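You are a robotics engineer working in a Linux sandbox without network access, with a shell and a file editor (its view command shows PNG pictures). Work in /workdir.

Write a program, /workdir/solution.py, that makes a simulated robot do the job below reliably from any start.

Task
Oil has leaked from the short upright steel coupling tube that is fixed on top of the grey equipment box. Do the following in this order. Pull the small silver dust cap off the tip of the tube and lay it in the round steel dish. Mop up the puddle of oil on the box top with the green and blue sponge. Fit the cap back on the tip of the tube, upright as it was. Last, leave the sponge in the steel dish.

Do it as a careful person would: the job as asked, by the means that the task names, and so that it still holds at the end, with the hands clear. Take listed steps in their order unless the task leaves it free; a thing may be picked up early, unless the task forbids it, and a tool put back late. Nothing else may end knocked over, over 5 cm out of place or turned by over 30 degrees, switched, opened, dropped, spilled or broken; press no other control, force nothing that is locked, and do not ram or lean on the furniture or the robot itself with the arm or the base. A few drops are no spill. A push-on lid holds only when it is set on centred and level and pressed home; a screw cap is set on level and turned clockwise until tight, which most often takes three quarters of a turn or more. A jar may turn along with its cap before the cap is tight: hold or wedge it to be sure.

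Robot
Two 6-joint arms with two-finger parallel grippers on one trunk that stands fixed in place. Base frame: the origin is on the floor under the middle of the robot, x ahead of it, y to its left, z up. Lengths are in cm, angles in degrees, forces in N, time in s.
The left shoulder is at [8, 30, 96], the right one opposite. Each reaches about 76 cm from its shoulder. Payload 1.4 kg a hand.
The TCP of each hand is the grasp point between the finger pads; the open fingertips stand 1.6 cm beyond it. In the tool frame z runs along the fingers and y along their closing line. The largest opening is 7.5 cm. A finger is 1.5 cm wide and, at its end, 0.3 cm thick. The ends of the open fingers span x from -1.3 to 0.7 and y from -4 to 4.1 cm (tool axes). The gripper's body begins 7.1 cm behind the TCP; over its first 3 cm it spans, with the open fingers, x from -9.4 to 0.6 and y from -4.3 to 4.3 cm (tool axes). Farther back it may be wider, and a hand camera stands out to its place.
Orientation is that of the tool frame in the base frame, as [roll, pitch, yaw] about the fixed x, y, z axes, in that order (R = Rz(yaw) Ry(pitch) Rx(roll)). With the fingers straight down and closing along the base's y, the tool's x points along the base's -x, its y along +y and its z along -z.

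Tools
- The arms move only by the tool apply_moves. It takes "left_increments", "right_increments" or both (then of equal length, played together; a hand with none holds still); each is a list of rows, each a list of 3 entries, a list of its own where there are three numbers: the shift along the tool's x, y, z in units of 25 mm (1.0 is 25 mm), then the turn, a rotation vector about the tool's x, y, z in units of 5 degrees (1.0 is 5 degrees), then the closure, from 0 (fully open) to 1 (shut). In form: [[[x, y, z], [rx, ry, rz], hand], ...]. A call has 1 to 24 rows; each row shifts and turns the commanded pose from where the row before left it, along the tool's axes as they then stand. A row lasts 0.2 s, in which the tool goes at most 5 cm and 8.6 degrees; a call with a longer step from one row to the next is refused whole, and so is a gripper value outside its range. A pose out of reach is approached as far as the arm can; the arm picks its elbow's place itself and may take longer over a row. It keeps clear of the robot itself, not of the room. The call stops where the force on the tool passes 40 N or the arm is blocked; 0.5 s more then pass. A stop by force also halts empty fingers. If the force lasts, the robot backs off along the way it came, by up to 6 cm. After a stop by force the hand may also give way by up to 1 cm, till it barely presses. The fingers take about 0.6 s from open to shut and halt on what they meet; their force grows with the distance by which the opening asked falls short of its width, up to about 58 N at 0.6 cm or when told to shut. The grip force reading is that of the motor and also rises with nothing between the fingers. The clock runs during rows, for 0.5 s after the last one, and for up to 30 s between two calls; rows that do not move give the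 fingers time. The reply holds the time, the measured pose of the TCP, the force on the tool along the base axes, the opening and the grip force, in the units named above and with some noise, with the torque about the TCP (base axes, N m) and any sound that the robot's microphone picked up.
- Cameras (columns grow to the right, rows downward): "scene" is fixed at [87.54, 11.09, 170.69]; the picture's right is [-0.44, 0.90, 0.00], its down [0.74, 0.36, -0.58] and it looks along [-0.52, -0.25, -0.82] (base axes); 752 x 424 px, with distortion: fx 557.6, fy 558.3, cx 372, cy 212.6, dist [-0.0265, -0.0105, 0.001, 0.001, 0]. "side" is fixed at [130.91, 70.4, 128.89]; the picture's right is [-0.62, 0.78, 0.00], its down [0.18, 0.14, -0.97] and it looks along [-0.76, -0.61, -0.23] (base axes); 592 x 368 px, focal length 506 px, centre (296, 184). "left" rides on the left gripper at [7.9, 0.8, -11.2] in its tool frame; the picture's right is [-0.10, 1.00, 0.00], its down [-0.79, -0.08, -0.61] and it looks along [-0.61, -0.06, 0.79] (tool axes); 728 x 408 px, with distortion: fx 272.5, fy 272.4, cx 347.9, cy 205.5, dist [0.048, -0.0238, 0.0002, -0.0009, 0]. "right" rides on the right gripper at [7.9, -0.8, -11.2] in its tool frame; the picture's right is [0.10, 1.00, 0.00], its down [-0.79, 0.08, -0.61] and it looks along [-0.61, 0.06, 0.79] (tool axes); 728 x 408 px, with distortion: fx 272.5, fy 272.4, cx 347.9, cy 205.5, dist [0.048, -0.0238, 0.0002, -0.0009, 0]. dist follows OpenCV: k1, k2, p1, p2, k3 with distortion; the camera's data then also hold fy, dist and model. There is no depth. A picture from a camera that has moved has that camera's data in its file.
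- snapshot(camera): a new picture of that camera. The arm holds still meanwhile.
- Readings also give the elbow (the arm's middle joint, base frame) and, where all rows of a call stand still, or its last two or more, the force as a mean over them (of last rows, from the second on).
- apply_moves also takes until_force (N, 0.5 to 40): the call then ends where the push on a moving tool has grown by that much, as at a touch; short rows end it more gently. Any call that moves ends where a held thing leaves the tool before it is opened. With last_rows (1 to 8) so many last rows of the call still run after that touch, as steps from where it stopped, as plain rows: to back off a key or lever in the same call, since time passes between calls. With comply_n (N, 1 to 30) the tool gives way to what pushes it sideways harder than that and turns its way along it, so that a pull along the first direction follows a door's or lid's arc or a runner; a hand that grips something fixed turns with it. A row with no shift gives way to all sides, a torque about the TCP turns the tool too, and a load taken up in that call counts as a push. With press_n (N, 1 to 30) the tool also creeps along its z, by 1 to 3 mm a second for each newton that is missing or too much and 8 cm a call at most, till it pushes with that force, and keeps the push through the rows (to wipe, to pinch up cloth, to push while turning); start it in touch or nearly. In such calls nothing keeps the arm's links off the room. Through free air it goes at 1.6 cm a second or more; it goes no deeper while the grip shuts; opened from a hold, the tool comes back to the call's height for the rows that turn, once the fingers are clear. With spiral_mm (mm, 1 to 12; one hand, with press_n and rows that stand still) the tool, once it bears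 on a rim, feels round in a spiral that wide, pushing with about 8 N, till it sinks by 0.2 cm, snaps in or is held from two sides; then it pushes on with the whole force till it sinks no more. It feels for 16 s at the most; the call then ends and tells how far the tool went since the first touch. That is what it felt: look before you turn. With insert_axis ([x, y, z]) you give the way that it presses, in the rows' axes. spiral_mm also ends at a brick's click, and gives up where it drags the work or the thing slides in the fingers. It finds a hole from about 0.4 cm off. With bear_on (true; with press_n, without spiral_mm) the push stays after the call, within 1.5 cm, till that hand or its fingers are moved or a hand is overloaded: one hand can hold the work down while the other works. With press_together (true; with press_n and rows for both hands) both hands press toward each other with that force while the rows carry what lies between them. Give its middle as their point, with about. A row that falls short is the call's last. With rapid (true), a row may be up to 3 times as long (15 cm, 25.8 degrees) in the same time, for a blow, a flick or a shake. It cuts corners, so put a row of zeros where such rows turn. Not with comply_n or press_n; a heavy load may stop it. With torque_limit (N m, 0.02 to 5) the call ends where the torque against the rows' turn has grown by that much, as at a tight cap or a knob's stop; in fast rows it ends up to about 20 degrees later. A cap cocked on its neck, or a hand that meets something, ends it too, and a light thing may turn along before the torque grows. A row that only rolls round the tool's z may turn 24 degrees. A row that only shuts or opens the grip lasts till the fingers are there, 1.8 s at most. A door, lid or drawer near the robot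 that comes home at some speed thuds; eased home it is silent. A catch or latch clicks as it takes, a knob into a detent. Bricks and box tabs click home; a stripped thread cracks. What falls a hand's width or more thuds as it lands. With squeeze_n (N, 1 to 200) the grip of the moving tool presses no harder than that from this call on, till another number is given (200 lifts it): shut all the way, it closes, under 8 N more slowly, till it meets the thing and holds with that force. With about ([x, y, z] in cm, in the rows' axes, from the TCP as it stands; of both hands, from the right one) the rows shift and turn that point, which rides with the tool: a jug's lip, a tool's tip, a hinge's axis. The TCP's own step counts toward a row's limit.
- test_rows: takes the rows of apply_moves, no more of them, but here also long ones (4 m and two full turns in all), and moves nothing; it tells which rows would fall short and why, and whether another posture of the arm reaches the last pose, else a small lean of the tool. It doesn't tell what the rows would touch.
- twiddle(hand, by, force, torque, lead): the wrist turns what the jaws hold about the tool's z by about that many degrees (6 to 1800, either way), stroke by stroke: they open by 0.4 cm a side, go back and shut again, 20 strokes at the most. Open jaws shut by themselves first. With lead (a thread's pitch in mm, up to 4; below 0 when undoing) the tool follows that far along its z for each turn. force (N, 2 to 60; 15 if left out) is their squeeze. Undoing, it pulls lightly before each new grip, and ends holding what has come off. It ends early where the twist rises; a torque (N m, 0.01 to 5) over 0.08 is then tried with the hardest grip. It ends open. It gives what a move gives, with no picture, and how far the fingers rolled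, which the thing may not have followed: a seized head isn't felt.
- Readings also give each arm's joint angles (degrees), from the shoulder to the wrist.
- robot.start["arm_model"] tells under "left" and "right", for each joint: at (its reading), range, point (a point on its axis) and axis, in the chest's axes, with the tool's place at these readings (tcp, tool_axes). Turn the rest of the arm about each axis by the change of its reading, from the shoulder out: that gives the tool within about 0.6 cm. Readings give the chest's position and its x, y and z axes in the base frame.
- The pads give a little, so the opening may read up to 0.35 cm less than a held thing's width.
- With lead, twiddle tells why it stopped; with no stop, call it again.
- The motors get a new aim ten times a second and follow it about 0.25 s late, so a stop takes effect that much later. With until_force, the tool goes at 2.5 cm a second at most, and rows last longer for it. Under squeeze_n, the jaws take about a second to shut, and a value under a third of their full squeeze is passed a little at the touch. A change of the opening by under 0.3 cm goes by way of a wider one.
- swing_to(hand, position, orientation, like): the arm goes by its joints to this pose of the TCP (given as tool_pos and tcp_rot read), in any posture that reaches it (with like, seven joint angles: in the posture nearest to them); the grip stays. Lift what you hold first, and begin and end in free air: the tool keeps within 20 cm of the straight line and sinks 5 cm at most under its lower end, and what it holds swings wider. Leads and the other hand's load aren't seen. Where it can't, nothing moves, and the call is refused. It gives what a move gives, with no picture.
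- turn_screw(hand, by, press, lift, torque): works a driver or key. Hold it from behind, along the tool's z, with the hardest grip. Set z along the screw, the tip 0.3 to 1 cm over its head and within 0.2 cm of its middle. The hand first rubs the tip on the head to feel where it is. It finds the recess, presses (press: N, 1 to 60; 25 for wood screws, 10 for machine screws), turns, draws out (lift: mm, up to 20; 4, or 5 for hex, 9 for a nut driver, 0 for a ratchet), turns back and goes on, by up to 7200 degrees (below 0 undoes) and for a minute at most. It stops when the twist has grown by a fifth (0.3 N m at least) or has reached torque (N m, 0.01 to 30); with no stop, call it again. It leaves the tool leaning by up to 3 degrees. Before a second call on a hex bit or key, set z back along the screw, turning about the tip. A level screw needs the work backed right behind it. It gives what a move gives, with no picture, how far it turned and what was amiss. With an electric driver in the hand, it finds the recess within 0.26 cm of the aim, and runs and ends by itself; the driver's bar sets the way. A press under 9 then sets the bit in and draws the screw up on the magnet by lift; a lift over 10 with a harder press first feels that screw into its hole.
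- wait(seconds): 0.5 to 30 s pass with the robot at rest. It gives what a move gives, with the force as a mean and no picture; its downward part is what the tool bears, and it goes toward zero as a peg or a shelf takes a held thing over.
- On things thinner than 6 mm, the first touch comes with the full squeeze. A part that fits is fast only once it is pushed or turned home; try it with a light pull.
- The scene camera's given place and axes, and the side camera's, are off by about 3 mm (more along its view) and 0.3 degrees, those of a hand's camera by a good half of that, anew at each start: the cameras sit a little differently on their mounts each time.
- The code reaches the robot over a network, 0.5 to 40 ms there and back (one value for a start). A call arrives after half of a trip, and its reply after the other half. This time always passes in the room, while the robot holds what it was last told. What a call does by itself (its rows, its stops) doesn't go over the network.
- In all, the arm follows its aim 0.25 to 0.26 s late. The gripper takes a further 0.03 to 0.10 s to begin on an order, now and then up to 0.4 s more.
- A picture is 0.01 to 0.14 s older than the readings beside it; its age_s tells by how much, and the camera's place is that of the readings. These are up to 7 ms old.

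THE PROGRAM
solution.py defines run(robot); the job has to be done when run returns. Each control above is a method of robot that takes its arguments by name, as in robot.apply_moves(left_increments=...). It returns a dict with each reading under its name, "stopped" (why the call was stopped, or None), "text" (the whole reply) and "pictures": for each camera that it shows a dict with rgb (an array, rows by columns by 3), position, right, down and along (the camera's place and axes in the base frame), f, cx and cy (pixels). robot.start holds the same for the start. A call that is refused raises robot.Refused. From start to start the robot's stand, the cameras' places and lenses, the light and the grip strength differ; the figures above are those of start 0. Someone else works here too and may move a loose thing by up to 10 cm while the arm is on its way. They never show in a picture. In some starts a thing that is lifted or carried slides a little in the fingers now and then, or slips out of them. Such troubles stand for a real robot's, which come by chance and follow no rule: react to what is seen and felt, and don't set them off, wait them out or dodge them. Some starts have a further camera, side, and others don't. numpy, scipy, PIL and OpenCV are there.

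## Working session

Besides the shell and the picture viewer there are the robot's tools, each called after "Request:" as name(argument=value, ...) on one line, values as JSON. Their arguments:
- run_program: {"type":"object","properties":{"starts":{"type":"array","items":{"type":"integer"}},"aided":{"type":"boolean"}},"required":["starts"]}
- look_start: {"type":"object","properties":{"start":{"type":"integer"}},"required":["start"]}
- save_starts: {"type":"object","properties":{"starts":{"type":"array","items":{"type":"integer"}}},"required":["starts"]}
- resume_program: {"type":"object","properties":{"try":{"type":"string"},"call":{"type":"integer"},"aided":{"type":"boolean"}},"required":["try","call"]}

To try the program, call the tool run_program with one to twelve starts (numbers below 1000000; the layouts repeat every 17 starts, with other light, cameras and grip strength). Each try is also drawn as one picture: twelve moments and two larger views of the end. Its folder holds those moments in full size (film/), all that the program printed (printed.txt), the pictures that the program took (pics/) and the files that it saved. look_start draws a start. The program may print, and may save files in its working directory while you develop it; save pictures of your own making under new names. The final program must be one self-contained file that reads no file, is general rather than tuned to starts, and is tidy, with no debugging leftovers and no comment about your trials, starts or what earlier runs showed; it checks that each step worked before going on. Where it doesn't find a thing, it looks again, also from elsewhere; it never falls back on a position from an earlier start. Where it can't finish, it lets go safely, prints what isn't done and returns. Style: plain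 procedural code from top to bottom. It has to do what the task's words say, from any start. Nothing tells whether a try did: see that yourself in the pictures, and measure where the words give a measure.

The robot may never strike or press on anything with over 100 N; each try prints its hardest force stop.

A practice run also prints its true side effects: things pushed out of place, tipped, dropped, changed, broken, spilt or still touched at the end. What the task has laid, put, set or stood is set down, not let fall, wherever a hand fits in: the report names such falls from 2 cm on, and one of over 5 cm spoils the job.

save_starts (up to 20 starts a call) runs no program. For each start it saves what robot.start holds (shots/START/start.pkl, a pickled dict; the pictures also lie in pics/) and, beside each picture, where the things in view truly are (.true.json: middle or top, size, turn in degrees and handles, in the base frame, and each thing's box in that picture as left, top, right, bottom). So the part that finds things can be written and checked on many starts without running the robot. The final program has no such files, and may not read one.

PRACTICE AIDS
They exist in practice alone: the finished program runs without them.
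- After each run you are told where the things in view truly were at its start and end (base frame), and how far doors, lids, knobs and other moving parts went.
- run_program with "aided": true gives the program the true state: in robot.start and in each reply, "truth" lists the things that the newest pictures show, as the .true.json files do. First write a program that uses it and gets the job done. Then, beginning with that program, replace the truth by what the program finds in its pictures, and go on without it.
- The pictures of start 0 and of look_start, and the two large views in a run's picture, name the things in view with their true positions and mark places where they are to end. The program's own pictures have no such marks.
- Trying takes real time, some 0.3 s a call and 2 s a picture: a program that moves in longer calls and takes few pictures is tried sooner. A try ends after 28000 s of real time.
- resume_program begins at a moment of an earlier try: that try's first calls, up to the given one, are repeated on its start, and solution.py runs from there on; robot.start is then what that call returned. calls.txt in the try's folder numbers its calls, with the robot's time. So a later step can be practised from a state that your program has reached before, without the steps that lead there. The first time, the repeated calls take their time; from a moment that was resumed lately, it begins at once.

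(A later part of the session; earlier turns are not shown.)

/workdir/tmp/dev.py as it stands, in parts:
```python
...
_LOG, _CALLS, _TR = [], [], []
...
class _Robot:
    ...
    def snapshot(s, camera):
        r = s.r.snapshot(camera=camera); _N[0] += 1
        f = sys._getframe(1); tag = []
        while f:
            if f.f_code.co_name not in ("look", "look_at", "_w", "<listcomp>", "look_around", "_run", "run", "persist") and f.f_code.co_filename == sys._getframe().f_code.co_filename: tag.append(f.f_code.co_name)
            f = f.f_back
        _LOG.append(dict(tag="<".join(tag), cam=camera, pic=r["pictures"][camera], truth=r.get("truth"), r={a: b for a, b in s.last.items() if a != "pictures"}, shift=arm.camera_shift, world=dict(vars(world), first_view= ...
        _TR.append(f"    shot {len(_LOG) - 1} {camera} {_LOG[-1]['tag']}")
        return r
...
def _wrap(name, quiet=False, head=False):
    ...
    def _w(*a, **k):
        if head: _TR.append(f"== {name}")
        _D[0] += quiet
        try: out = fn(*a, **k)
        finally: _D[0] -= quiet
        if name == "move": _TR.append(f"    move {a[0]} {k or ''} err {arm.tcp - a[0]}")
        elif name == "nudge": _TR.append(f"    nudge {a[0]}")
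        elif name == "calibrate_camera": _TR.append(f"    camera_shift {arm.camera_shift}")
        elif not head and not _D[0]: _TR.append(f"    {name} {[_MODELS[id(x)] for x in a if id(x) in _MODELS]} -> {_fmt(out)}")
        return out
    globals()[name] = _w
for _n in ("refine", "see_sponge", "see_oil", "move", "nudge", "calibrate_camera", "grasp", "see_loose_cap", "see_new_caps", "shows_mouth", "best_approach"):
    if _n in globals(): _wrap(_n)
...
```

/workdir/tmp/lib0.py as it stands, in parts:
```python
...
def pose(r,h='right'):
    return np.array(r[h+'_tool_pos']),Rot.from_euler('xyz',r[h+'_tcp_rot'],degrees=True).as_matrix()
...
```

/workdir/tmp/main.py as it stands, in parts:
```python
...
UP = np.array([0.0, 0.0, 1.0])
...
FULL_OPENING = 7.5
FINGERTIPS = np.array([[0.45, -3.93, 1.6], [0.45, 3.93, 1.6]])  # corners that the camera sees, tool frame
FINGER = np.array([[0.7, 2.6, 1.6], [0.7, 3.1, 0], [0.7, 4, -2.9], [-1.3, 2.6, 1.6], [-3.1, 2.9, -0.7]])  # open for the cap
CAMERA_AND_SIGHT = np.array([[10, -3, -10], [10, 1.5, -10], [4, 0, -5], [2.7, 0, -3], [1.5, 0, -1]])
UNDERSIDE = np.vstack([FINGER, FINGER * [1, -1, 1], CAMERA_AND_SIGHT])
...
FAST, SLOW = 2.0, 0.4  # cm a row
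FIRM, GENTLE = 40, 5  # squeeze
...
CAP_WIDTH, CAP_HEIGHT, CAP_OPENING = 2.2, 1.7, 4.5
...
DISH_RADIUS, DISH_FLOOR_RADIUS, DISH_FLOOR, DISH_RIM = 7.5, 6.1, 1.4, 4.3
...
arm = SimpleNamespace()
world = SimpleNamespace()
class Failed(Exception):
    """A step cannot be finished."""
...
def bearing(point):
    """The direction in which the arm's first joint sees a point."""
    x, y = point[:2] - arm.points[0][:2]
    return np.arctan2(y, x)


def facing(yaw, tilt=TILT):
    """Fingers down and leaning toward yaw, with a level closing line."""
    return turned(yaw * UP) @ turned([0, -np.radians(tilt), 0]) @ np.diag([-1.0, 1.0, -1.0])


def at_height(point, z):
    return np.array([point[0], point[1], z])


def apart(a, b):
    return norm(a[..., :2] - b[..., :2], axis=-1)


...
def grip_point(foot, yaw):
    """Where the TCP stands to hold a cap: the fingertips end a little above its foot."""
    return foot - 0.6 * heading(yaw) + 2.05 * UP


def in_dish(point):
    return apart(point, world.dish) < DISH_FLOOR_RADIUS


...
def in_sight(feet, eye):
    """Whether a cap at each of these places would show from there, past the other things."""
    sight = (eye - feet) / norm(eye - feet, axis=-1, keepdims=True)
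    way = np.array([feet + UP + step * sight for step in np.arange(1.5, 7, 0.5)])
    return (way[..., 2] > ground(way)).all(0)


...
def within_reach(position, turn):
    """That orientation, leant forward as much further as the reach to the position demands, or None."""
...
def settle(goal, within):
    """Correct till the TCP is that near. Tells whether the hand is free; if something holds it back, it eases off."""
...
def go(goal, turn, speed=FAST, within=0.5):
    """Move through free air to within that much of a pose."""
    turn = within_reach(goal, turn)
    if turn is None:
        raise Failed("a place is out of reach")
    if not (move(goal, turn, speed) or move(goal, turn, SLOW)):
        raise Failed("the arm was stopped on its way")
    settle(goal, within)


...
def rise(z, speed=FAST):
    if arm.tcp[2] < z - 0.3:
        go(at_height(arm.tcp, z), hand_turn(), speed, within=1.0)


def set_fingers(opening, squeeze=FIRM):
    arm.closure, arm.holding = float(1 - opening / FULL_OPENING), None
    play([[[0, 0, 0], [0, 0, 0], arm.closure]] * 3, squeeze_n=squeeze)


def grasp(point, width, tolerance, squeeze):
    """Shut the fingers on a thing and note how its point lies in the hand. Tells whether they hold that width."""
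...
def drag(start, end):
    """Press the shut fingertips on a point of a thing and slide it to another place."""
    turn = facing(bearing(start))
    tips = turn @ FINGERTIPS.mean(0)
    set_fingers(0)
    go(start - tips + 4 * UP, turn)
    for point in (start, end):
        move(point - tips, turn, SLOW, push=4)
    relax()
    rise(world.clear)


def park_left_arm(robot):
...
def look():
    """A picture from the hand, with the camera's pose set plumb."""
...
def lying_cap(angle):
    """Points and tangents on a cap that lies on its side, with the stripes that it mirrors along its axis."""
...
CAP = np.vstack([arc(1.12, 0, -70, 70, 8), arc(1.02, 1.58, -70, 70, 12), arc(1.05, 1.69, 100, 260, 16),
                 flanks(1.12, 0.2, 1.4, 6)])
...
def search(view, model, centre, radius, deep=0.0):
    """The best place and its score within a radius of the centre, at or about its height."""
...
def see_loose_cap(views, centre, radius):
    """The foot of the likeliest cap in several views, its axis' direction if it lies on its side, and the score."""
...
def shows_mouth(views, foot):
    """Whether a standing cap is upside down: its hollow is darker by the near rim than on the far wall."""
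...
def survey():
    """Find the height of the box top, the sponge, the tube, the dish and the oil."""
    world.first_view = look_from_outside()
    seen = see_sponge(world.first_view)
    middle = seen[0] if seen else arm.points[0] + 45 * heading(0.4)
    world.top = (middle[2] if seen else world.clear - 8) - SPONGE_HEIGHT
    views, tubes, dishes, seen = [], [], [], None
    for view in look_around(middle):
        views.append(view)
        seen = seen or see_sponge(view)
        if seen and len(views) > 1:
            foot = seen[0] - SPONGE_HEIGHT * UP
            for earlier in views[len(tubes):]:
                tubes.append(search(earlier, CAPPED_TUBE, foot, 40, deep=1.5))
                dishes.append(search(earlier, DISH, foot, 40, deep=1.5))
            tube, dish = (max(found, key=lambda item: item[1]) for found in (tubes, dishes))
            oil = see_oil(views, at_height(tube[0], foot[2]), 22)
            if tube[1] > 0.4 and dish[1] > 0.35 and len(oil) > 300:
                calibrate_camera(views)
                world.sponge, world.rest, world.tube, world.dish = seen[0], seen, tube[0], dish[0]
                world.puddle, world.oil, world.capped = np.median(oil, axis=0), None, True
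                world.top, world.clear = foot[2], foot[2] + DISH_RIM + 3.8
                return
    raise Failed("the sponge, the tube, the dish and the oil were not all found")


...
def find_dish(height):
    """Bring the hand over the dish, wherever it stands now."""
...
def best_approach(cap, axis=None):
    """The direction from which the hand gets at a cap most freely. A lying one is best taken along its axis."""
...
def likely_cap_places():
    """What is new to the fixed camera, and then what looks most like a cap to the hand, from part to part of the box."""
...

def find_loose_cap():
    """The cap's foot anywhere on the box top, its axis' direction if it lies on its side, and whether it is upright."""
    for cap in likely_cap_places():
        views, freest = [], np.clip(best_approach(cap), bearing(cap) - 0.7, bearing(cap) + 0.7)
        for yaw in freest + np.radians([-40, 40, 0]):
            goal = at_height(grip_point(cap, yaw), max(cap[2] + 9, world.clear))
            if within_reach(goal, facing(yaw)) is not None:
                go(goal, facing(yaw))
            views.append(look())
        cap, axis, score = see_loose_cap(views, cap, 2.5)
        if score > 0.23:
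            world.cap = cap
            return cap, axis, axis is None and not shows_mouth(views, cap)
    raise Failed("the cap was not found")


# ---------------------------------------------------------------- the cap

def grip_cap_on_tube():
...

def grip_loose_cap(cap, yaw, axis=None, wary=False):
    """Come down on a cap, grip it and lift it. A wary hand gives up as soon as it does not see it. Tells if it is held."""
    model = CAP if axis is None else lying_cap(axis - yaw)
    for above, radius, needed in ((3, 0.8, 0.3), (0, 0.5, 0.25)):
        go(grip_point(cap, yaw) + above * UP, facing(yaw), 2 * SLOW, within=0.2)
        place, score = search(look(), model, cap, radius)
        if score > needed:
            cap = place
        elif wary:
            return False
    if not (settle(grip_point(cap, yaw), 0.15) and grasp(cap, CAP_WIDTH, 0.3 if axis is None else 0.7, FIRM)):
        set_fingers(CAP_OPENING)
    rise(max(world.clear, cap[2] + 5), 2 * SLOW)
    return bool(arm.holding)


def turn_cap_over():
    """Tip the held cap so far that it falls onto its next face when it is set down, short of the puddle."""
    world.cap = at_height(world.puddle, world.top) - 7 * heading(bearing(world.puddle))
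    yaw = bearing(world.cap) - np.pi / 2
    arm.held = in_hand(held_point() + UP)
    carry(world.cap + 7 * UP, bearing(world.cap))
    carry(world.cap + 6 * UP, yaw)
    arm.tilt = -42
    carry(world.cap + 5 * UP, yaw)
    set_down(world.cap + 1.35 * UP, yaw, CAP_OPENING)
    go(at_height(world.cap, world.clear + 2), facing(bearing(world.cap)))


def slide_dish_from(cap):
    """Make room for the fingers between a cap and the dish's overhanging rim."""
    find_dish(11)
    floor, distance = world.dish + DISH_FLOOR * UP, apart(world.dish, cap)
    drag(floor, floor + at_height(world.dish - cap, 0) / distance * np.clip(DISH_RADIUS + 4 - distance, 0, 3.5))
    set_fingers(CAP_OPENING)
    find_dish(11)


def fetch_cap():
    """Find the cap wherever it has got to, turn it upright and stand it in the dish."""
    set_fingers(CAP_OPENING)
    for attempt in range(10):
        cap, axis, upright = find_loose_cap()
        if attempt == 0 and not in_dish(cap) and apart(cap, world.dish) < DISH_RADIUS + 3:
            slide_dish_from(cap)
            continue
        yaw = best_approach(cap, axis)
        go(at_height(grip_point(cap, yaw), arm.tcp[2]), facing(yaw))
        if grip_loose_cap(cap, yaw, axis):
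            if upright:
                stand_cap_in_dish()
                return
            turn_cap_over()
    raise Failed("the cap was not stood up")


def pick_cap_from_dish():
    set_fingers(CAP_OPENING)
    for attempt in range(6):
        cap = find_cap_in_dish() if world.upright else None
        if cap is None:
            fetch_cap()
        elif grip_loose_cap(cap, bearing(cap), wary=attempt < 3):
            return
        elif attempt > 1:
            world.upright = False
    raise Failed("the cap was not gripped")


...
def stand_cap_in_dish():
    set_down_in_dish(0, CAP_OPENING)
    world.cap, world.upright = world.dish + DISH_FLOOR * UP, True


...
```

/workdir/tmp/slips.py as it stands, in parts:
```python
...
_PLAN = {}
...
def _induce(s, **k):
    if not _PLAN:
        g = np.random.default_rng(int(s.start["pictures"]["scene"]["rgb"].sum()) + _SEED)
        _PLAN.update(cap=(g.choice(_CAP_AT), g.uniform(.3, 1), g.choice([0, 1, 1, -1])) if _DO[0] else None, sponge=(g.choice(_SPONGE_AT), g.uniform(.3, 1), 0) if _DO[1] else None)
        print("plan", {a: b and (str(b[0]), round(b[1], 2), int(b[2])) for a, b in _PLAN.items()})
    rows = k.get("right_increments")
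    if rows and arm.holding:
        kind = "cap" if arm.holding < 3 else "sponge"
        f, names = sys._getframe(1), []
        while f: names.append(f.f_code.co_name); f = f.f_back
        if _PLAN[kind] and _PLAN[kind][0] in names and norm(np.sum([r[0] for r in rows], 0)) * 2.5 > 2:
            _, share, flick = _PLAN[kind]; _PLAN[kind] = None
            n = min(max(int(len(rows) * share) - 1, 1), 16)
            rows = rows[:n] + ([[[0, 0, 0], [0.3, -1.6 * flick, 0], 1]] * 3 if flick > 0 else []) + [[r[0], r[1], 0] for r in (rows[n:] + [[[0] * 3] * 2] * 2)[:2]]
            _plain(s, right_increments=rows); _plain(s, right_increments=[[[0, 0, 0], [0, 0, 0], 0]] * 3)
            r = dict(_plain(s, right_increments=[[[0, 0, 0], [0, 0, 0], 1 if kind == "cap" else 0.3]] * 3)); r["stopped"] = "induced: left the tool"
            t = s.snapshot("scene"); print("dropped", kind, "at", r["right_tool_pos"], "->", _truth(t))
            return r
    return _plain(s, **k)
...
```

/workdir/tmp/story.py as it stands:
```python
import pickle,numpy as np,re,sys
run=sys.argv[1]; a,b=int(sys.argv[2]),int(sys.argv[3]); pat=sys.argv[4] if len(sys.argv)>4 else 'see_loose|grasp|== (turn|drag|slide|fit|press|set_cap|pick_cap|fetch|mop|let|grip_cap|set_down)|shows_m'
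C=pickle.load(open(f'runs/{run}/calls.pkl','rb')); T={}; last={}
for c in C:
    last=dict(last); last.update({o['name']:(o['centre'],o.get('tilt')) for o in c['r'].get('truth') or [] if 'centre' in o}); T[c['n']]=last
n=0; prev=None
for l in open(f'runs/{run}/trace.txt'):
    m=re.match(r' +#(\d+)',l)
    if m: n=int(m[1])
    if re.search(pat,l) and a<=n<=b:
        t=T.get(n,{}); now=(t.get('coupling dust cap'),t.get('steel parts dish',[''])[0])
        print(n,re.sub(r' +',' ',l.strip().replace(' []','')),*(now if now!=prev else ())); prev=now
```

```bash
cd /workdir; python tmp/story.py 022_start9 68 99 '.' | cut -c1-210 | grep -v "^[0-9]* refine" | grep -v " move " | sed 's/sponge\[.*None//' | head -70
```

```text
68 #68 t128.8 [39.58, -29.92, 98.56] [-179.4, -0.6, -179.2] gap 4.5/0.1 cap[51.7, -2.9, 87.4]/180  ([51.7, -2.9, 87.4], 180) [48.5, 5.0, 88.7]
68 shot 18 scene look_from_outside<likely_cap_places<find_loose_cap<fetch_cap<lay_cap_in_dish
68 see_new_caps -> ([51.78 -2.87 85.9 ], [43.78 13.38 85.9 ], [50.53 -0.12 87.3 ])
68 best_approach -> 1.58
70 #70 t138.1 [51.4, -3.22, 94.81] [-177.6, 26.3, -148.3] gap 4.5/0.0 cap[51.7, -2.9, 87.4]/180 
71 #71 t138.9 [51.4, -3.21, 94.82] [-177.6, 26.3, -148.3] gap 4.5/0.0 cap[51.7, -2.9, 87.4]/180 
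71 shot 19 right find_loose_cap<fetch_cap<lay_cap_in_dish
73 #73 t144.3 [51.77, -3.29, 94.84] [-172.5, 28.1, -99.9] gap 4.5/0.0 cap[51.7, -2.9, 87.4]/180 
74 #74 t149.1 [51.99, -3.39, 93.7] [-170.6, 27.1, -65.1] gap 4.5/0.1 cap[51.7, -2.9, 87.4]/180 
75 #75 t150.4 [52.09, -3.38, 95.85] [-168.0, 27.1, -63.8] gap 4.5/0.1 cap[51.7, -2.9, 87.4]/180 
75 nudge [ 0. -0.04 0.96]
76 #76 t151.5 [51.98, -3.44, 94.76] [-169.4, 27.1, -64.4] gap 4.5/0.0 cap[51.7, -2.9, 87.4]/180 
76 nudge [-0.08 -0.04 -0.76]
76 shot 20 right find_loose_cap<fetch_cap<lay_cap_in_dish
78 #78 t156.9 [51.7, -3.56, 94.98] [178.7, 28.9, -109.6] gap 4.5/0.1 cap[51.7, -2.9, 87.4]/180 
78 shot 21 right find_loose_cap<fetch_cap<lay_cap_in_dish
78 see_loose_cap -> ([52.72 -2.65 85.9 ], None, 0.33)
78 shows_mouth -> True
78 best_approach -> 1.58
80 #80 t160.5 [52.75, -3.26, 94.2] [-175.6, 29.7, -87.7] gap 4.5/0.0 cap[51.7, -2.9, 87.4]/180 
80 == grip_loose_cap
81 #81 t162.9 [52.91, -3.14, 92.22] [-177.0, 29.2, -88.1] gap 4.5/0.5 cap[51.7, -2.9, 87.4]/180 
82 #82 t164.2 [53.05, -3.54, 91.76] [-177.2, 29.0, -88.6] gap 4.5/0.2 cap[51.7, -2.9, 87.4]/180  ([51.7, -2.9, 87.4], 180) [48.3, 4.6, 89.2]
82 nudge [-0.15 -0.09 -1.01]
83 #83 t165.3 [53.16, -3.52, 91.79] [-176.4, 28.9, -88.0] gap 4.5/0.0 cap[51.7, -2.9, 87.4]/180  ([51.7, -2.9, 87.4], 180) [48.0, 4.6, 89.0]
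83 nudge [-0.26 0.23 -0.65]
84 #84 t166.6 [53.69, -3.4, 92.07] [-175.6, 29.1, -87.7] gap 4.54/0.2 cap[51.7, -2.9, 87.4]/180  ([51.7, -2.9, 87.4], 180) [47.5, 4.6, 88.7]
84 shot 22 right grip_loose_cap<fetch_cap<lay_cap_in_dish
84 search ['CAP'] -> ([52.68 -1.6 85.9 ], 0.37)
86 #86 t169.4 [54.73, -3.54, 91.2] [-174.6, 28.8, -88.5] gap 4.52/0.1 cap[51.7, -2.9, 87.4]/180  ([51.7, -2.9, 87.4], 180) [47.0, 3.7, 89.6]
87 #87 t171.9 [53.26, -1.34, 89.05] [-177.4, 28.9, -87.1] gap 4.54/0.1 cap[50.8, -1.7, 88.0]/116  ([50.8, -1.7, 88.0], 116) [44.0, 5.2, 88.7]
87 nudge [-1.64 1.07 -2.6 ]
88 #88 t173.5 [53.36, -1.34, 89.16] [-177.4, 29.8, -87.3] gap 4.52/0.0 cap[50.7, -1.7, 87.9]/110  ([50.7, -1.7, 87.9], 110) [44.0, 5.2, 88.7]
88 nudge [-0.46 -0.69 -0.88]
89 #89 t174.6 [54.15, -1.08, 90.89] [-174.2, 31.0, -85.8] gap 4.56/0.0 cap[52.5, -2.0, 87.4]/180  ([52.5, -2.0, 87.4], 180) [44.0, 5.2, 88.7]
89 shot 23 right grip_loose_cap<fetch_cap<lay_cap_in_dish
89 search ['CAP'] -> ([53.36 -1.66 85.9 ], 0.12)
91 #91 t176.8 [53.4, -1.68, 88.3] [-178.2, 29.5, -87.8] gap 4.53/0.0 cap[52.5, -2.0, 87.4]/180 
91 nudge [-1.17 -0.9 -2.35]
92 #92 t178.0 [52.97, -2.1, 88.4] [-179.1, 29.0, -88.2] gap 4.52/0.0 cap[52.5, -2.0, 87.4]/180  ([52.5, -2.0, 87.4], 180) [43.9, 5.2, 88.7]
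92 nudge [-0.57 -0.42 -0.28]
93 #93 t179.1 [52.61, -2.19, 88.28] [179.8, 28.5, -88.7] gap 4.53/0.0 cap[52.5, -2.0, 87.4]/180 
93 nudge [-0.23 -0.08 -0.36]
94 #94 t180.0 [52.68, -2.21, 88.28] [179.8, 28.5, -88.7] gap 4.53/0.0 cap[52.5, -2.0, 87.4]/180 
94 nudge [ 0.06 -0.01 -0.26]
95 #95 t180.9 [52.63, -2.2, 88.25] [179.8, 28.5, -88.7] gap 4.53/0.1 cap[52.5, -2.0, 87.4]/180 
95 nudge [ 0. 0.01 -0.26]
96 #96 t181.9 [52.57, -2.27, 88.18] [179.6, 28.7, -88.9] gap 4.53/0.0 cap[52.5, -2.0, 87.4]/180 
96 nudge [ 0.04 0. -0.24]
97 #97 t182.8 [52.55, -2.23, 88.17] [179.5, 28.7, -88.8] gap 4.53/0.1 cap[52.5, -2.0, 87.4]/180 
97 nudge [ 0.09 0.06 -0.18]
98 #98 t183.7 [52.73, -2.25, 88.38] [179.7, 29.1, -88.9] gap 4.53/0.1 cap[52.5, -2.0, 87.4]/180 
98 nudge [ 0.11 0.02 -0.17]
99 #99 t185.7 [52.2, -2.3, 88.08] [178.5, 29.2, -89.6] gap 2.19/31.6 cap[51.5, -2.0, 87.5]/180  ([51.5, -2.0, 87.5], 180) [43.9, 5.2, 88.7]
99 grasp -> True
```

```bash
cd /workdir/tmp; python - <<'E'
s=open('main.py').read()
def rep(a,b):
    global s
    assert s.count(a)==1,(s.count(a),a)
    s=s.replace(a,b)
rep('''CAMERA_AND_SIGHT = np.array(''','''CAMERA = np.array([7.9, -0.8, -11.2])
CAMERA_AND_SIGHT = np.array(''')
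rep('''    """Move through free air to within that much of a pose."""''','''    """Move through free air to within that much of a pose. Tells whether the hand is free there."""''')
rep('''        raise Failed("the arm was stopped on its way")
    settle(goal, within)''','''        raise Failed("the arm was stopped on its way")
    return settle(goal, within)''')
rep('''    rise(world.clear)
    go(arm.lookout,''','''    rise(world.clear)
    set_fingers(FULL_OPENING)
    go(arm.lookout,''')
a=s.index('def find_loose_cap'); b=s.index('# ---------------------------------------------------------------- the cap\n')
s=s[:a]+'''def look_closely(cap):
    """Up to three views of a place on the box top, from directions that are free and well apart."""
    poses, views = [], []
    for yaw in bearing(cap) + np.radians(np.arange(-80, 81, 20)):
        goal = at_height(grip_point(cap, yaw), max(cap[2] + 9, world.clear))
        if within_reach(goal, facing(yaw)) is not None and in_sight(cap, goal + facing(yaw) @ CAMERA):
            poses.append((goal, facing(yaw)))
    for number in sorted({len(poses) * quarter // 4 for quarter in (1, 2, 3)} if poses else ()):
        go(*poses[number])
        views.append(look())
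    return views


def find_loose_cap():
    """The cap's foot anywhere on the box top, its axis' direction if it lies on its side, and whether it is upright."""
    for place in likely_cap_places():
        views = look_closely(place)
        if views:
            cap, axis, score = see_loose_cap(views, place, 2.5)
            if score > 0.23:
                world.cap = cap
                return cap, axis, axis is None and not shows_mouth(views, cap)
    raise Failed("the cap was not found")


'''+s[b:]
a=s.index('def grip_loose_cap'); b=s.index('def turn_cap_over')
s=s[:a]+'''def grip_loose_cap(cap, yaw, axis=None, wary=False):
    """Come down on a cap, grip it and lift it. A wary hand gives up as soon as it does not see it. Tells if it is held."""
    model = CAP if axis is None else lying_cap(axis - yaw)
    for above, radius, needed in ((3, 0.8, 0.3), (0, 0.5, 0.25)):
        if not go(grip_point(cap, yaw) + above * UP, facing(yaw), 2 * SLOW, within=0.2):
            break
        place, score = search(look(), model, cap, radius)
        if score > needed:
            cap = place
        elif wary:
            break
    else:
        if not (settle(grip_point(cap, yaw), 0.15) and grasp(cap, CAP_WIDTH, 0.3 if axis is None else 0.7, FIRM)):
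            set_fingers(CAP_OPENING)
    rise(max(world.clear, cap[2] + 5), 2 * SLOW)
    return bool(arm.holding)


'''+s[b:]
a=s.index('def slide_dish_from'); b=s.index('def pick_cap_from_dish')
s=s[:a]+'''def slide_dish_from(cap):
    """Make room for the fingers between a cap and the dish's overhanging rim, by a push on the far wall from within."""
    find_dish(11)
    distance, turn = apart(world.dish, cap), facing(bearing(world.dish))
    away = at_height(world.dish - cap, 0) / distance
    middle = world.dish + (DISH_FLOOR + DISH_RIM) / 2 * UP - turn @ FINGERTIPS.mean(0)
    set_fingers(0)
    go(middle + 4 * UP, turn)
    for reach in (0, DISH_FLOOR_RADIUS + np.clip(DISH_RADIUS + 4.5 - distance, 0, 3.2), 3):
        go(middle + reach * away, turn, 2 * SLOW)
    rise(world.clear)
    world.dish_slid = True
    find_dish(11)


def fetch_cap():
    """Find the cap wherever it has got to, turn it upright and stand it in the dish."""
    for _ in range(10):
        cap, axis, upright = find_loose_cap()
        if not world.dish_slid and not in_dish(cap) and apart(cap, world.dish) < DISH_RADIUS + 3:
            slide_dish_from(cap)
            continue
        yaw = best_approach(cap, axis)
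        set_fingers(CAP_OPENING)
        go(at_height(grip_point(cap, yaw), arm.tcp[2]), facing(yaw))
        if grip_loose_cap(cap, yaw, axis):
            if upright:
                stand_cap_in_dish()
                return
            turn_cap_over()
    raise Failed("the cap was not stood up")


'''+s[b:]
rep('''                world.puddle, world.oil, world.capped = np.median(oil, axis=0), None, True
''','''                world.puddle, world.oil, world.capped, world.dish_slid = np.median(oil, axis=0), None, True, False
''')
open('main.py','w').write(s)
d=open('dev.py').read()
d=d.replace('"look_at", "_w"','"look_at", "look_closely", "_w"')
open('dev.py','w').write(d)
E
python -c "import main"; grep -n "arm.holding" main.py | head -30
```

```text
191:    arm.closure, arm.holding, arm.heard = 0.0, None, None
204:    if arm.holding and (arm.gap < 0.7 * arm.holding or "left the tool" in str(reply["stopped"])):
205:        width, arm.holding = arm.holding, None
296:    arm.closure, arm.holding = float(1 - opening / FULL_OPENING), None
305:    arm.holding, arm.held = arm.gap, in_hand(point)
887:    return bool(arm.holding)
1184:        if arm.holding and not (world.capped and apart(arm.tcp, world.tube) < 2):
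1185:            if arm.holding > CAP_WIDTH + 1:
```

```bash
cd /workdir; python - <<'E'
d=open('tmp/dev.py').read()
d=d.replace('''        elif name == "nudge":''','''        elif name == "settle":
            if not out: _TR.append("    settle BLOCKED")
        elif name == "nudge":''').replace('"move", "nudge", "calib','"move", "nudge", "settle", "calib')
open('tmp/dev.py','w').write(d)
d=open('tmp/slips.py').read()
d=d.replace('''        print("plan",''','''        if globals().get("_NEAR"): _PLAN["cap"] = ("set_down_in_dish", g.uniform(*_NEAR), g.choice([0, 1, 0, -1]))
        print("plan",''')
d=d.replace("np.sum([r[0] for r in rows], 0)) * 2.5 > 2:","np.sum([r[0] for r in rows], 0)) * 2.5 > (10 if kind == 'cap' and globals().get('_NEAR') else 2):")
open('tmp/slips.py','w').write(d)
E
(cat tmp/main.py tmp/dev.py; echo "_SEED, _DO, _NEAR = 0, (1, 0), (0.68, 0.8)"; cat tmp/slips.py) > solution.py
```

```text
(no output)
```

Request:
run_program(starts=[9,1,2,3,4,5], aided=true)

```text
start 9: the program ran to its end; ended at 406 s after 244 calls; force stops 0; side effects: none; picture: runs/023_start9/film.png
truly, at the start (base frame, cm): coupling dust cap middle [60.0, -26.5, 90.9], turned 0.0 degrees; parts dish top [48.4, 5.0, 88.0], turned 0.0 degrees; sponge middle [47.4, -10.0, 88.2]; round locating nest middle [43.0, 31.0, 90.7], turned 0.0 degrees; pendant power switch middle [36.1, 10.0, 79.5], turned to 90.0 degrees (shut 0.0, open 90.0); pendant stop button middle [36.1, -8.0, 80.3], slid to 0.0 (shut 0.0, open 0.5); antenna middle [60.3, -31.7, 70.0], turned to 0.0 degrees (shut 0.0, open 180.0); sealed kit pack middle [59.3, 30.5, 87.9], turned 0.0 degrees; sealed kit pack middle [59.5, 30.5, 90.6], turned 1.0 degrees; steel parts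 dish middle [48.4, 5.0, 88.7], turned 0.0 degrees; cordless control pendant middle [35.8, 1.0, 67.5], turned -90.0 degrees; emergency stop button middle [73.7, -32.7, 74.9], slid to 0.0 (shut 0.0, open 0.6); blue reset button middle [73.8, -30.6, 68.7], slid to -0.0 (shut 0.0, open 0.3)
truly, at the end (base frame, cm): coupling dust cap middle [60.0, -26.5, 90.9], turned -28.0 degrees; parts dish top [47.9, 7.0, 88.0], turned -9.0 degrees; sponge middle [48.5, 7.5, 89.6]; steel parts dish middle [47.9, 7.0, 88.7], turned -9.0 degrees; round locating nest middle [43.0, 31.0, 90.7], turned 0.0 degrees; pendant power switch middle [36.1, 10.0, 79.5], turned to 90.0 degrees (shut 0.0, open 90.0); pendant stop button middle [36.1, -8.0, 80.3], slid to 0.0 (shut 0.0, open 0.5); cordless control pendant middle [35.8, 1.0, 67.5], turned -90.0 degrees; sealed kit pack middle [59.5, 30.5, 90.6], turned 1.0 degrees; sealed kit pack middle [59.3, 30.5, 87.9], turned 0.0 degrees; oblong locating nest middle [76.9, 31.5, 90.7], turned 1.0 degrees
truly, parts that move: pendant power switch turns from 0 (shut) to 90 (open) degrees: 90 at the start, 90 to 90 on the way, 90 at the end; pendant stop button slides from 0 (shut) to 5 (open) mm: 0 at the start, 0 to 0 on the way, 0 at the end; antenna turns from 0 (shut) to 180 (open) degrees: 0 at the start, 0 to 0 on the way, 0 at the end; emergency stop button slides from 0 (shut) to 6 (open) mm: 0 at the start, 0 to 0 on the way, 0 at the end; blue reset button slides from 0 (shut) to 3 (open) mm: -0 at the start, -0 to -0 on the way, -0 at the end
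plan {'cap': ('set_down_in_dish', 0.78, 0), 'sponge': None}
dropped cap at [48.98, -2.61, 94.54] -> cap[50.2, -4.9, 87.4]/0 sponge[47.4, -10.0, 88.2]/None
Something slipped out of the fingers.
calls 244 t 406.3 cpu 16 sounds [(26, 'pop'), (213, 'snap')] stops []

start 1: the program ran to its end; ended at 501 s after 261 calls; force stops 0; side effects: none; picture: runs/023_start1/film.png
truly, at the start (base frame, cm): coupling dust cap middle [55.0, -26.5, 90.9], turned 0.0 degrees; parts dish top [43.4, 5.0, 88.0], turned 0.0 degrees; sponge middle [42.4, -10.0, 88.2]; antenna middle [55.3, -31.7, 70.0], turned to 0.0 degrees (shut 0.0, open 180.0); round locating nest middle [38.0, 31.0, 90.7], turned 0.0 degrees; pendant stop button middle [31.1, -8.0, 80.3], slid to 0.0 (shut 0.0, open 0.5); emergency stop button middle [68.7, -32.7, 74.9], slid to 0.0 (shut 0.0, open 0.6); steel parts dish middle [43.4, 5.0, 88.7], turned 0.0 degrees; blue reset button middle [68.8, -30.6, 68.7], slid to -0.0 (shut 0.0, open 0.3); sealed kit pack middle [54.5, 30.5, 90.6], turned 1.0 degrees; sealed kit pack middle [54.3, 30.5, 87.9], turned 0.0 degrees; cordless control pendant middle [30.8, 1.0, 67.5], turned -90.0 degrees; pendant power switch middle [31.1, 10.0, 79.5], turned to 90.0 degrees (shut 0.0, open 90.0)
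truly, at the end (base frame, cm): coupling dust cap middle [55.0, -26.5, 90.9], turned -102.0 degrees; parts dish top [43.4, 5.0, 88.0], turned 0.0 degrees; sponge middle [43.9, 5.3, 89.6]; steel parts dish middle [43.4, 5.0, 88.7], turned 0.0 degrees; pendant stop button middle [31.1, -8.0, 80.3], slid to 0.0 (shut 0.0, open 0.5); pendant power switch middle [31.1, 10.0, 79.5], turned to 90.0 degrees (shut 0.0, open 90.0); round locating nest middle [38.0, 31.0, 90.7], turned 0.0 degrees; cordless control pendant middle [30.8, 1.0, 67.5], turned -90.0 degrees; sealed kit pack middle [54.5, 30.5, 90.6], turned 1.0 degrees; sealed kit pack middle [54.3, 30.5, 87.9], turned 0.0 degrees
truly, parts that move: antenna turns from 0 (shut) to 180 (open) degrees: 0 at the start, 0 to 0 on the way, 0 at the end; pendant stop button slides from 0 (shut) to 5 (open) mm: 0 at the start, 0 to 0 on the way, 0 at the end; emergency stop button slides from 0 (shut) to 6 (open) mm: 0 at the start, 0 to 0 on the way, 0 at the end; blue reset button slides from 0 (shut) to 3 (open) mm: -0 at the start, -0 to -0 on the way, -0 at the end; pendant power switch turns from 0 (shut) to 90 (open) degrees: 90 at the start, 90 to 90 on the way, 90 at the end; equipment box door turns from 0 (shut) to 110 (open) degrees: 0 at the start, 0 to 0 on the way, 0 at the end
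plan {'cap': ('set_down_in_dish', 0.69, 0), 'sponge': None}
dropped cap at [45.72, -3.91, 94.96] -> cap[50.3, -3.8, 87.4]/180 sponge[42.3, -10.0, 88.2]/None
Something slipped out of the fingers.
calls 261 t 501.4 cpu 18 sounds [(24, 'pop'), (232, 'snap')] stops []

start 2: the program ran to its end; ended at 490 s after 259 calls; force stops 0; side effects: none; picture: runs/023_start2/film.png
truly, at the start (base frame, cm): coupling dust cap middle [55.0, -21.5, 90.9], turned 0.0 degrees; parts dish top [43.4, 10.0, 88.0], turned 0.0 degrees; sponge middle [42.4, -5.0, 88.2]; pendant power switch middle [31.1, 15.0, 79.5], turned to 90.0 degrees (shut 0.0, open 90.0); round locating nest middle [38.0, 36.0, 90.7], turned 0.0 degrees; steel parts dish middle [43.4, 10.0, 88.7], turned 0.0 degrees; antenna middle [55.3, -26.7, 70.0], turned to 0.0 degrees (shut 0.0, open 180.0); sealed kit pack middle [54.3, 35.5, 87.9], turned 0.0 degrees; sealed kit pack middle [54.5, 35.5, 90.6], turned 1.0 degrees; cordless control pendant middle [30.8, 6.0, 67.5], turned -90.0 degrees; pendant stop button middle [31.1, -3.0, 80.3], slid to 0.0 (shut 0.0, open 0.5); emergency stop button middle [68.7, -27.7, 74.9], slid to 0.0 (shut 0.0, open 0.6); blue reset button middle [68.8, -25.6, 68.7], slid to -0.0 (shut 0.0, open 0.3); oblong locating nest middle [71.9, 36.5, 90.7], turned 1.0 degrees
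truly, at the end (base frame, cm): coupling dust cap middle [55.0, -21.5, 90.9], turned -79.0 degrees; parts dish top [41.5, 11.2, 88.0], turned -3.0 degrees; sponge middle [41.5, 11.4, 89.6]; steel parts dish middle [41.5, 11.2, 88.7], turned -3.0 degrees; round locating nest middle [38.0, 36.0, 90.7], turned 0.0 degrees; pendant power switch middle [31.1, 15.0, 79.5], turned to 90.0 degrees (shut 0.0, open 90.0); pendant stop button middle [31.1, -3.0, 80.3], slid to 0.0 (shut 0.0, open 0.5); sealed kit pack middle [54.5, 35.5, 90.6], turned 1.0 degrees; sealed kit pack middle [54.3, 35.5, 87.9], turned 0.0 degrees; cordless control pendant middle [30.8, 6.0, 67.5], turned -90.0 degrees; oblong locating nest middle [71.9, 36.5, 90.7], turned 1.0 degrees
truly, parts that move: pendant power switch turns from 0 (shut) to 90 (open) degrees: 90 at the start, 90 to 90 on the way, 90 at the end; antenna turns from 0 (shut) to 180 (open) degrees: 0 at the start, 0 to 0 on the way, 0 at the end; pendant stop button slides from 0 (shut) to 5 (open) mm: 0 at the start, 0 to 0 on the way, 0 at the end; emergency stop button slides from 0 (shut) to 6 (open) mm: 0 at the start, 0 to 0 on the way, 0 at the end; blue reset button slides from 0 (shut) to 3 (open) mm: -0 at the start, -0 to -0 on the way, -0 at the end; equipment box door turns from 0 (shut) to 110 (open) degrees: 0 at the start, 0 to 0 on the way, 0 at the end
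plan {'cap': ('set_down_in_dish', 0.71, 0), 'sponge': None}
dropped cap at [45.4, 2.65, 95.77] -> cap[50.5, 4.3, 87.7]/90 sponge[42.3, -5.0, 88.2]/None
Something slipped out of the fingers.
calls 259 t 490.4 cpu 20 sounds [(23, 'pop'), (223, 'snap')] stops []

start 3: the program ran to its end; ended at 149 s after 83 calls; force stops 0; side effects: coupling cap tipped; coupling cap was dropped, not set down; picture: runs/023_start3/film.png
truly, at the start (base frame, cm): coupling dust cap middle [60.0, -26.5, 90.9], turned 0.0 degrees; parts dish top [48.4, 5.0, 88.0], turned 0.0 degrees; sponge middle [47.4, -10.0, 88.2]; round locating nest middle [43.0, 31.0, 90.7], turned 0.0 degrees; pendant power switch middle [36.1, 10.0, 79.5], turned to 90.0 degrees (shut 0.0, open 90.0); pendant stop button middle [36.1, -8.0, 80.3], slid to 0.0 (shut 0.0, open 0.5); antenna middle [60.3, -31.7, 70.0], turned to 0.0 degrees (shut 0.0, open 180.0); sealed kit pack middle [59.3, 30.5, 87.9], turned 0.0 degrees; sealed kit pack middle [59.5, 30.5, 90.6], turned 1.0 degrees; steel parts dish middle [48.4, 5.0, 88.7], turned 0.0 degrees; cordless control pendant middle [35.8, 1.0, 67.5], turned -90.0 degrees; blue reset button middle [73.8, -30.6, 68.7], slid to -0.0 (shut 0.0, open 0.3)
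truly, at the end (base frame, cm): coupling dust cap middle [63.8, -9.4, 87.4], turned -143.0 degrees; parts dish top [48.4, 5.0, 88.0], turned 0.0 degrees; sponge middle [47.4, -10.0, 88.2]; steel parts dish middle [48.4, 5.0, 88.7], turned 0.0 degrees; round locating nest middle [43.0, 31.0, 90.7], turned 0.0 degrees; pendant stop button middle [36.1, -8.0, 80.3], slid to 0.0 (shut 0.0, open 0.5); equipment box isolator middle [83.3, -18.5, 69.0], turned to 90.0 degrees (shut 0.0, open 90.0); sealed kit pack middle [59.5, 30.5, 90.6], turned 1.0 degrees; sealed kit pack middle [59.3, 30.5, 87.9], turned 0.0 degrees; pendant power switch middle [36.1, 10.0, 79.5], turned to 90.0 degrees (shut 0.0, open 90.0); cordless control pendant middle [35.8, 1.0, 67.5], turned -90.0 degrees; oblong locating nest middle [76.9, 31.5, 90.7], turned 1.0 degrees; equipment box door middle [81.8, 12.2, 56.9], turned to 0.0 degrees (shut 0.0, open 110.0)
truly, parts that move: pendant power switch turns from 0 (shut) to 90 (open) degrees: 90 at the start, 90 to 90 on the way, 90 at the end; pendant stop button slides from 0 (shut) to 5 (open) mm: 0 at the start, 0 to 0 on the way, 0 at the end; antenna turns from 0 (shut) to 180 (open) degrees: 0 at the start, 0 to 0 on the way, 0 at the end; blue reset button slides from 0 (shut) to 3 (open) mm: -0 at the start, -0 to -0 on the way, -0 at the end; emergency stop button slides from 0 (shut) to 6 (open) mm: 0 at the start, 0 to 0 on the way, 0 at the end; equipment box isolator turns from 0 (shut) to 90 (open) degrees: 90 at the start, 90 to 90 on the way, 90 at the end; equipment box door turns from 0 (shut) to 110 (open) degrees: 0 at the start, 0 to 0 on the way, 0 at the end
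plan {'cap': ('set_down_in_dish', 0.79, 1), 'sponge': None}
dropped cap at [51.33, -2.42, 95.68] -> cap[57.2, -3.6, 87.4]/180 sponge[47.4, -10.0, 88.2]/None
Something slipped out of the fingers.
The hand could not be lifted clear.
Stopped, as a place is out of reach. Not done: lay the cap in the dish, mop up the oil, fit the cap back on, leave the sponge in the dish.
calls 83 t 148.8 cpu 10 sounds [(23, 'pop')] stops []

start 4: the program ran to its end; ended at 404 s after 222 calls; force stops 0; side effects: none; picture: runs/023_start4/film.png
truly, at the start (base frame, cm): coupling dust cap middle [55.0, -26.5, 90.9], turned 0.0 degrees; parts dish top [43.4, 5.0, 88.0], turned 0.0 degrees; sponge middle [42.4, -10.0, 88.2]; antenna middle [55.3, -31.7, 70.0], turned to 0.0 degrees (shut 0.0, open 180.0); round locating nest middle [38.0, 31.0, 90.7], turned 0.0 degrees; pendant stop button middle [31.1, -8.0, 80.3], slid to 0.0 (shut 0.0, open 0.5); emergency stop button middle [68.7, -32.7, 74.9], slid to 0.0 (shut 0.0, open 0.6); blue reset button middle [68.8, -30.6, 68.7], slid to -0.0 (shut 0.0, open 0.3); steel parts dish middle [43.4, 5.0, 88.7], turned 0.0 degrees; sealed kit pack middle [54.5, 30.5, 90.6], turned 1.0 degrees; sealed kit pack middle [54.3, 30.5, 87.9], turned 0.0 degrees; cordless control pendant middle [30.8, 1.0, 67.5], turned -90.0 degrees; pendant power switch middle [31.1, 10.0, 79.5], turned to 90.0 degrees (shut 0.0, open 90.0)
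truly, at the end (base frame, cm): coupling dust cap middle [55.0, -26.5, 90.9], turned -61.0 degrees; parts dish top [43.3, 5.0, 88.0], turned -1.0 degrees; sponge middle [43.8, 5.5, 89.6]; steel parts dish middle [43.3, 5.0, 88.7], turned -1.0 degrees; pendant stop button middle [31.1, -8.0, 80.3], slid to 0.0 (shut 0.0, open 0.5); pendant power switch middle [31.1, 10.0, 79.5], turned to 90.0 degrees (shut 0.0, open 90.0); round locating nest middle [38.0, 31.0, 90.7], turned 0.0 degrees; cordless control pendant middle [30.8, 1.0, 67.5], turned -90.0 degrees; sealed kit pack middle [54.5, 30.5, 90.6], turned 1.0 degrees; sealed kit pack middle [54.3, 30.5, 87.9], turned 0.0 degrees
truly, parts that move: antenna turns from 0 (shut) to 180 (open) degrees: 0 at the start, 0 to 0 on the way, 0 at the end; pendant stop button slides from 0 (shut) to 5 (open) mm: 0 at the start, 0 to 0 on the way, 0 at the end; emergency stop button slides from 0 (shut) to 6 (open) mm: 0 at the start, 0 to 0 on the way, 0 at the end; blue reset button slides from 0 (shut) to 3 (open) mm: -0 at the start, -0 to -0 on the way, -0 at the end; pendant power switch turns from 0 (shut) to 90 (open) degrees: 90 at the start, 90 to 90 on the way, 90 at the end
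plan {'cap': ('set_down_in_dish', 0.73, -1), 'sponge': None}
dropped cap at [45.96, -2.66, 95.22] -> cap[47.4, -5.3, 87.4]/0 sponge[42.4, -10.0, 88.2]/None
Something slipped out of the fingers.
calls 222 t 404.1 cpu 16 sounds [(23, 'pop'), (193, 'snap')] stops []

start 5: the program ran to its end; ended at 399 s after 227 calls; force stops 0; side effects: none; picture: runs/023_start5/film.png
truly, at the start (base frame, cm): coupling dust cap middle [55.0, -21.5, 90.9], turned 0.0 degrees; parts dish top [43.4, 10.0, 88.0], turned 0.0 degrees; sponge middle [42.4, -5.0, 88.2]; pendant power switch middle [31.1, 15.0, 79.5], turned to 90.0 degrees (shut 0.0, open 90.0); round locating nest middle [38.0, 36.0, 90.7], turned 0.0 degrees; steel parts dish middle [43.4, 10.0, 88.7], turned 0.0 degrees; antenna middle [55.3, -26.7, 70.0], turned to 0.0 degrees (shut 0.0, open 180.0); sealed kit pack middle [54.3, 35.5, 87.9], turned 0.0 degrees; sealed kit pack middle [54.5, 35.5, 90.6], turned 1.0 degrees; cordless control pendant middle [30.8, 6.0, 67.5], turned -90.0 degrees; pendant stop button middle [31.1, -3.0, 80.3], slid to 0.0 (shut 0.0, open 0.5); emergency stop button middle [68.7, -27.7, 74.9], slid to 0.0 (shut 0.0, open 0.6); blue reset button middle [68.8, -25.6, 68.7], slid to -0.0 (shut 0.0, open 0.3); oblong locating nest middle [71.9, 36.5, 90.7], turned 1.0 degrees
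truly, at the end (base frame, cm): coupling dust cap middle [55.0, -21.5, 90.9], turned 0.0 degrees; parts dish top [43.1, 12.3, 88.0], turned 2.0 degrees; sponge middle [43.2, 12.8, 89.6]; steel parts dish middle [43.1, 12.3, 88.7], turned 2.0 degrees; round locating nest middle [38.0, 36.0, 90.7], turned 0.0 degrees; pendant power switch middle [31.1, 15.0, 79.5], turned to 90.0 degrees (shut 0.0, open 90.0); pendant stop button middle [31.1, -3.0, 80.3], slid to 0.0 (shut 0.0, open 0.5); sealed kit pack middle [54.5, 35.5, 90.6], turned 1.0 degrees; sealed kit pack middle [54.3, 35.5, 87.9], turned 0.0 degrees; cordless control pendant middle [30.8, 6.0, 67.5], turned -90.0 degrees; oblong locating nest middle [71.9, 36.5, 90.7], turned 1.0 degrees
truly, parts that move: pendant power switch turns from 0 (shut) to 90 (open) degrees: 90 at the start, 90 to 90 on the way, 90 at the end; antenna turns from 0 (shut) to 180 (open) degrees: 0 at the start, 0 to 0 on the way, 0 at the end; pendant stop button slides from 0 (shut) to 5 (open) mm: 0 at the start, 0 to 0 on the way, 0 at the end; emergency stop button slides from 0 (shut) to 6 (open) mm: 0 at the start, 0 to 0 on the way, 0 at the end; blue reset button slides from 0 (shut) to 3 (open) mm: -0 at the start, -0 to -0 on the way, -0 at the end; equipment box isolator turns from 0 (shut) to 90 (open) degrees: 90 at the start, 90 to 90 on the way, 90 at the end
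plan {'cap': ('set_down_in_dish', 0.75, 0), 'sponge': None}
dropped cap at [45.57, 2.99, 94.82] -> cap[46.4, 0.9, 87.4]/0 sponge[42.4, -5.0, 88.2]/None
Something slipped out of the fingers.
calls 227 t 399.0 cpu 15 sounds [(25, 'pop'), (194, 'snap')] stops []
```

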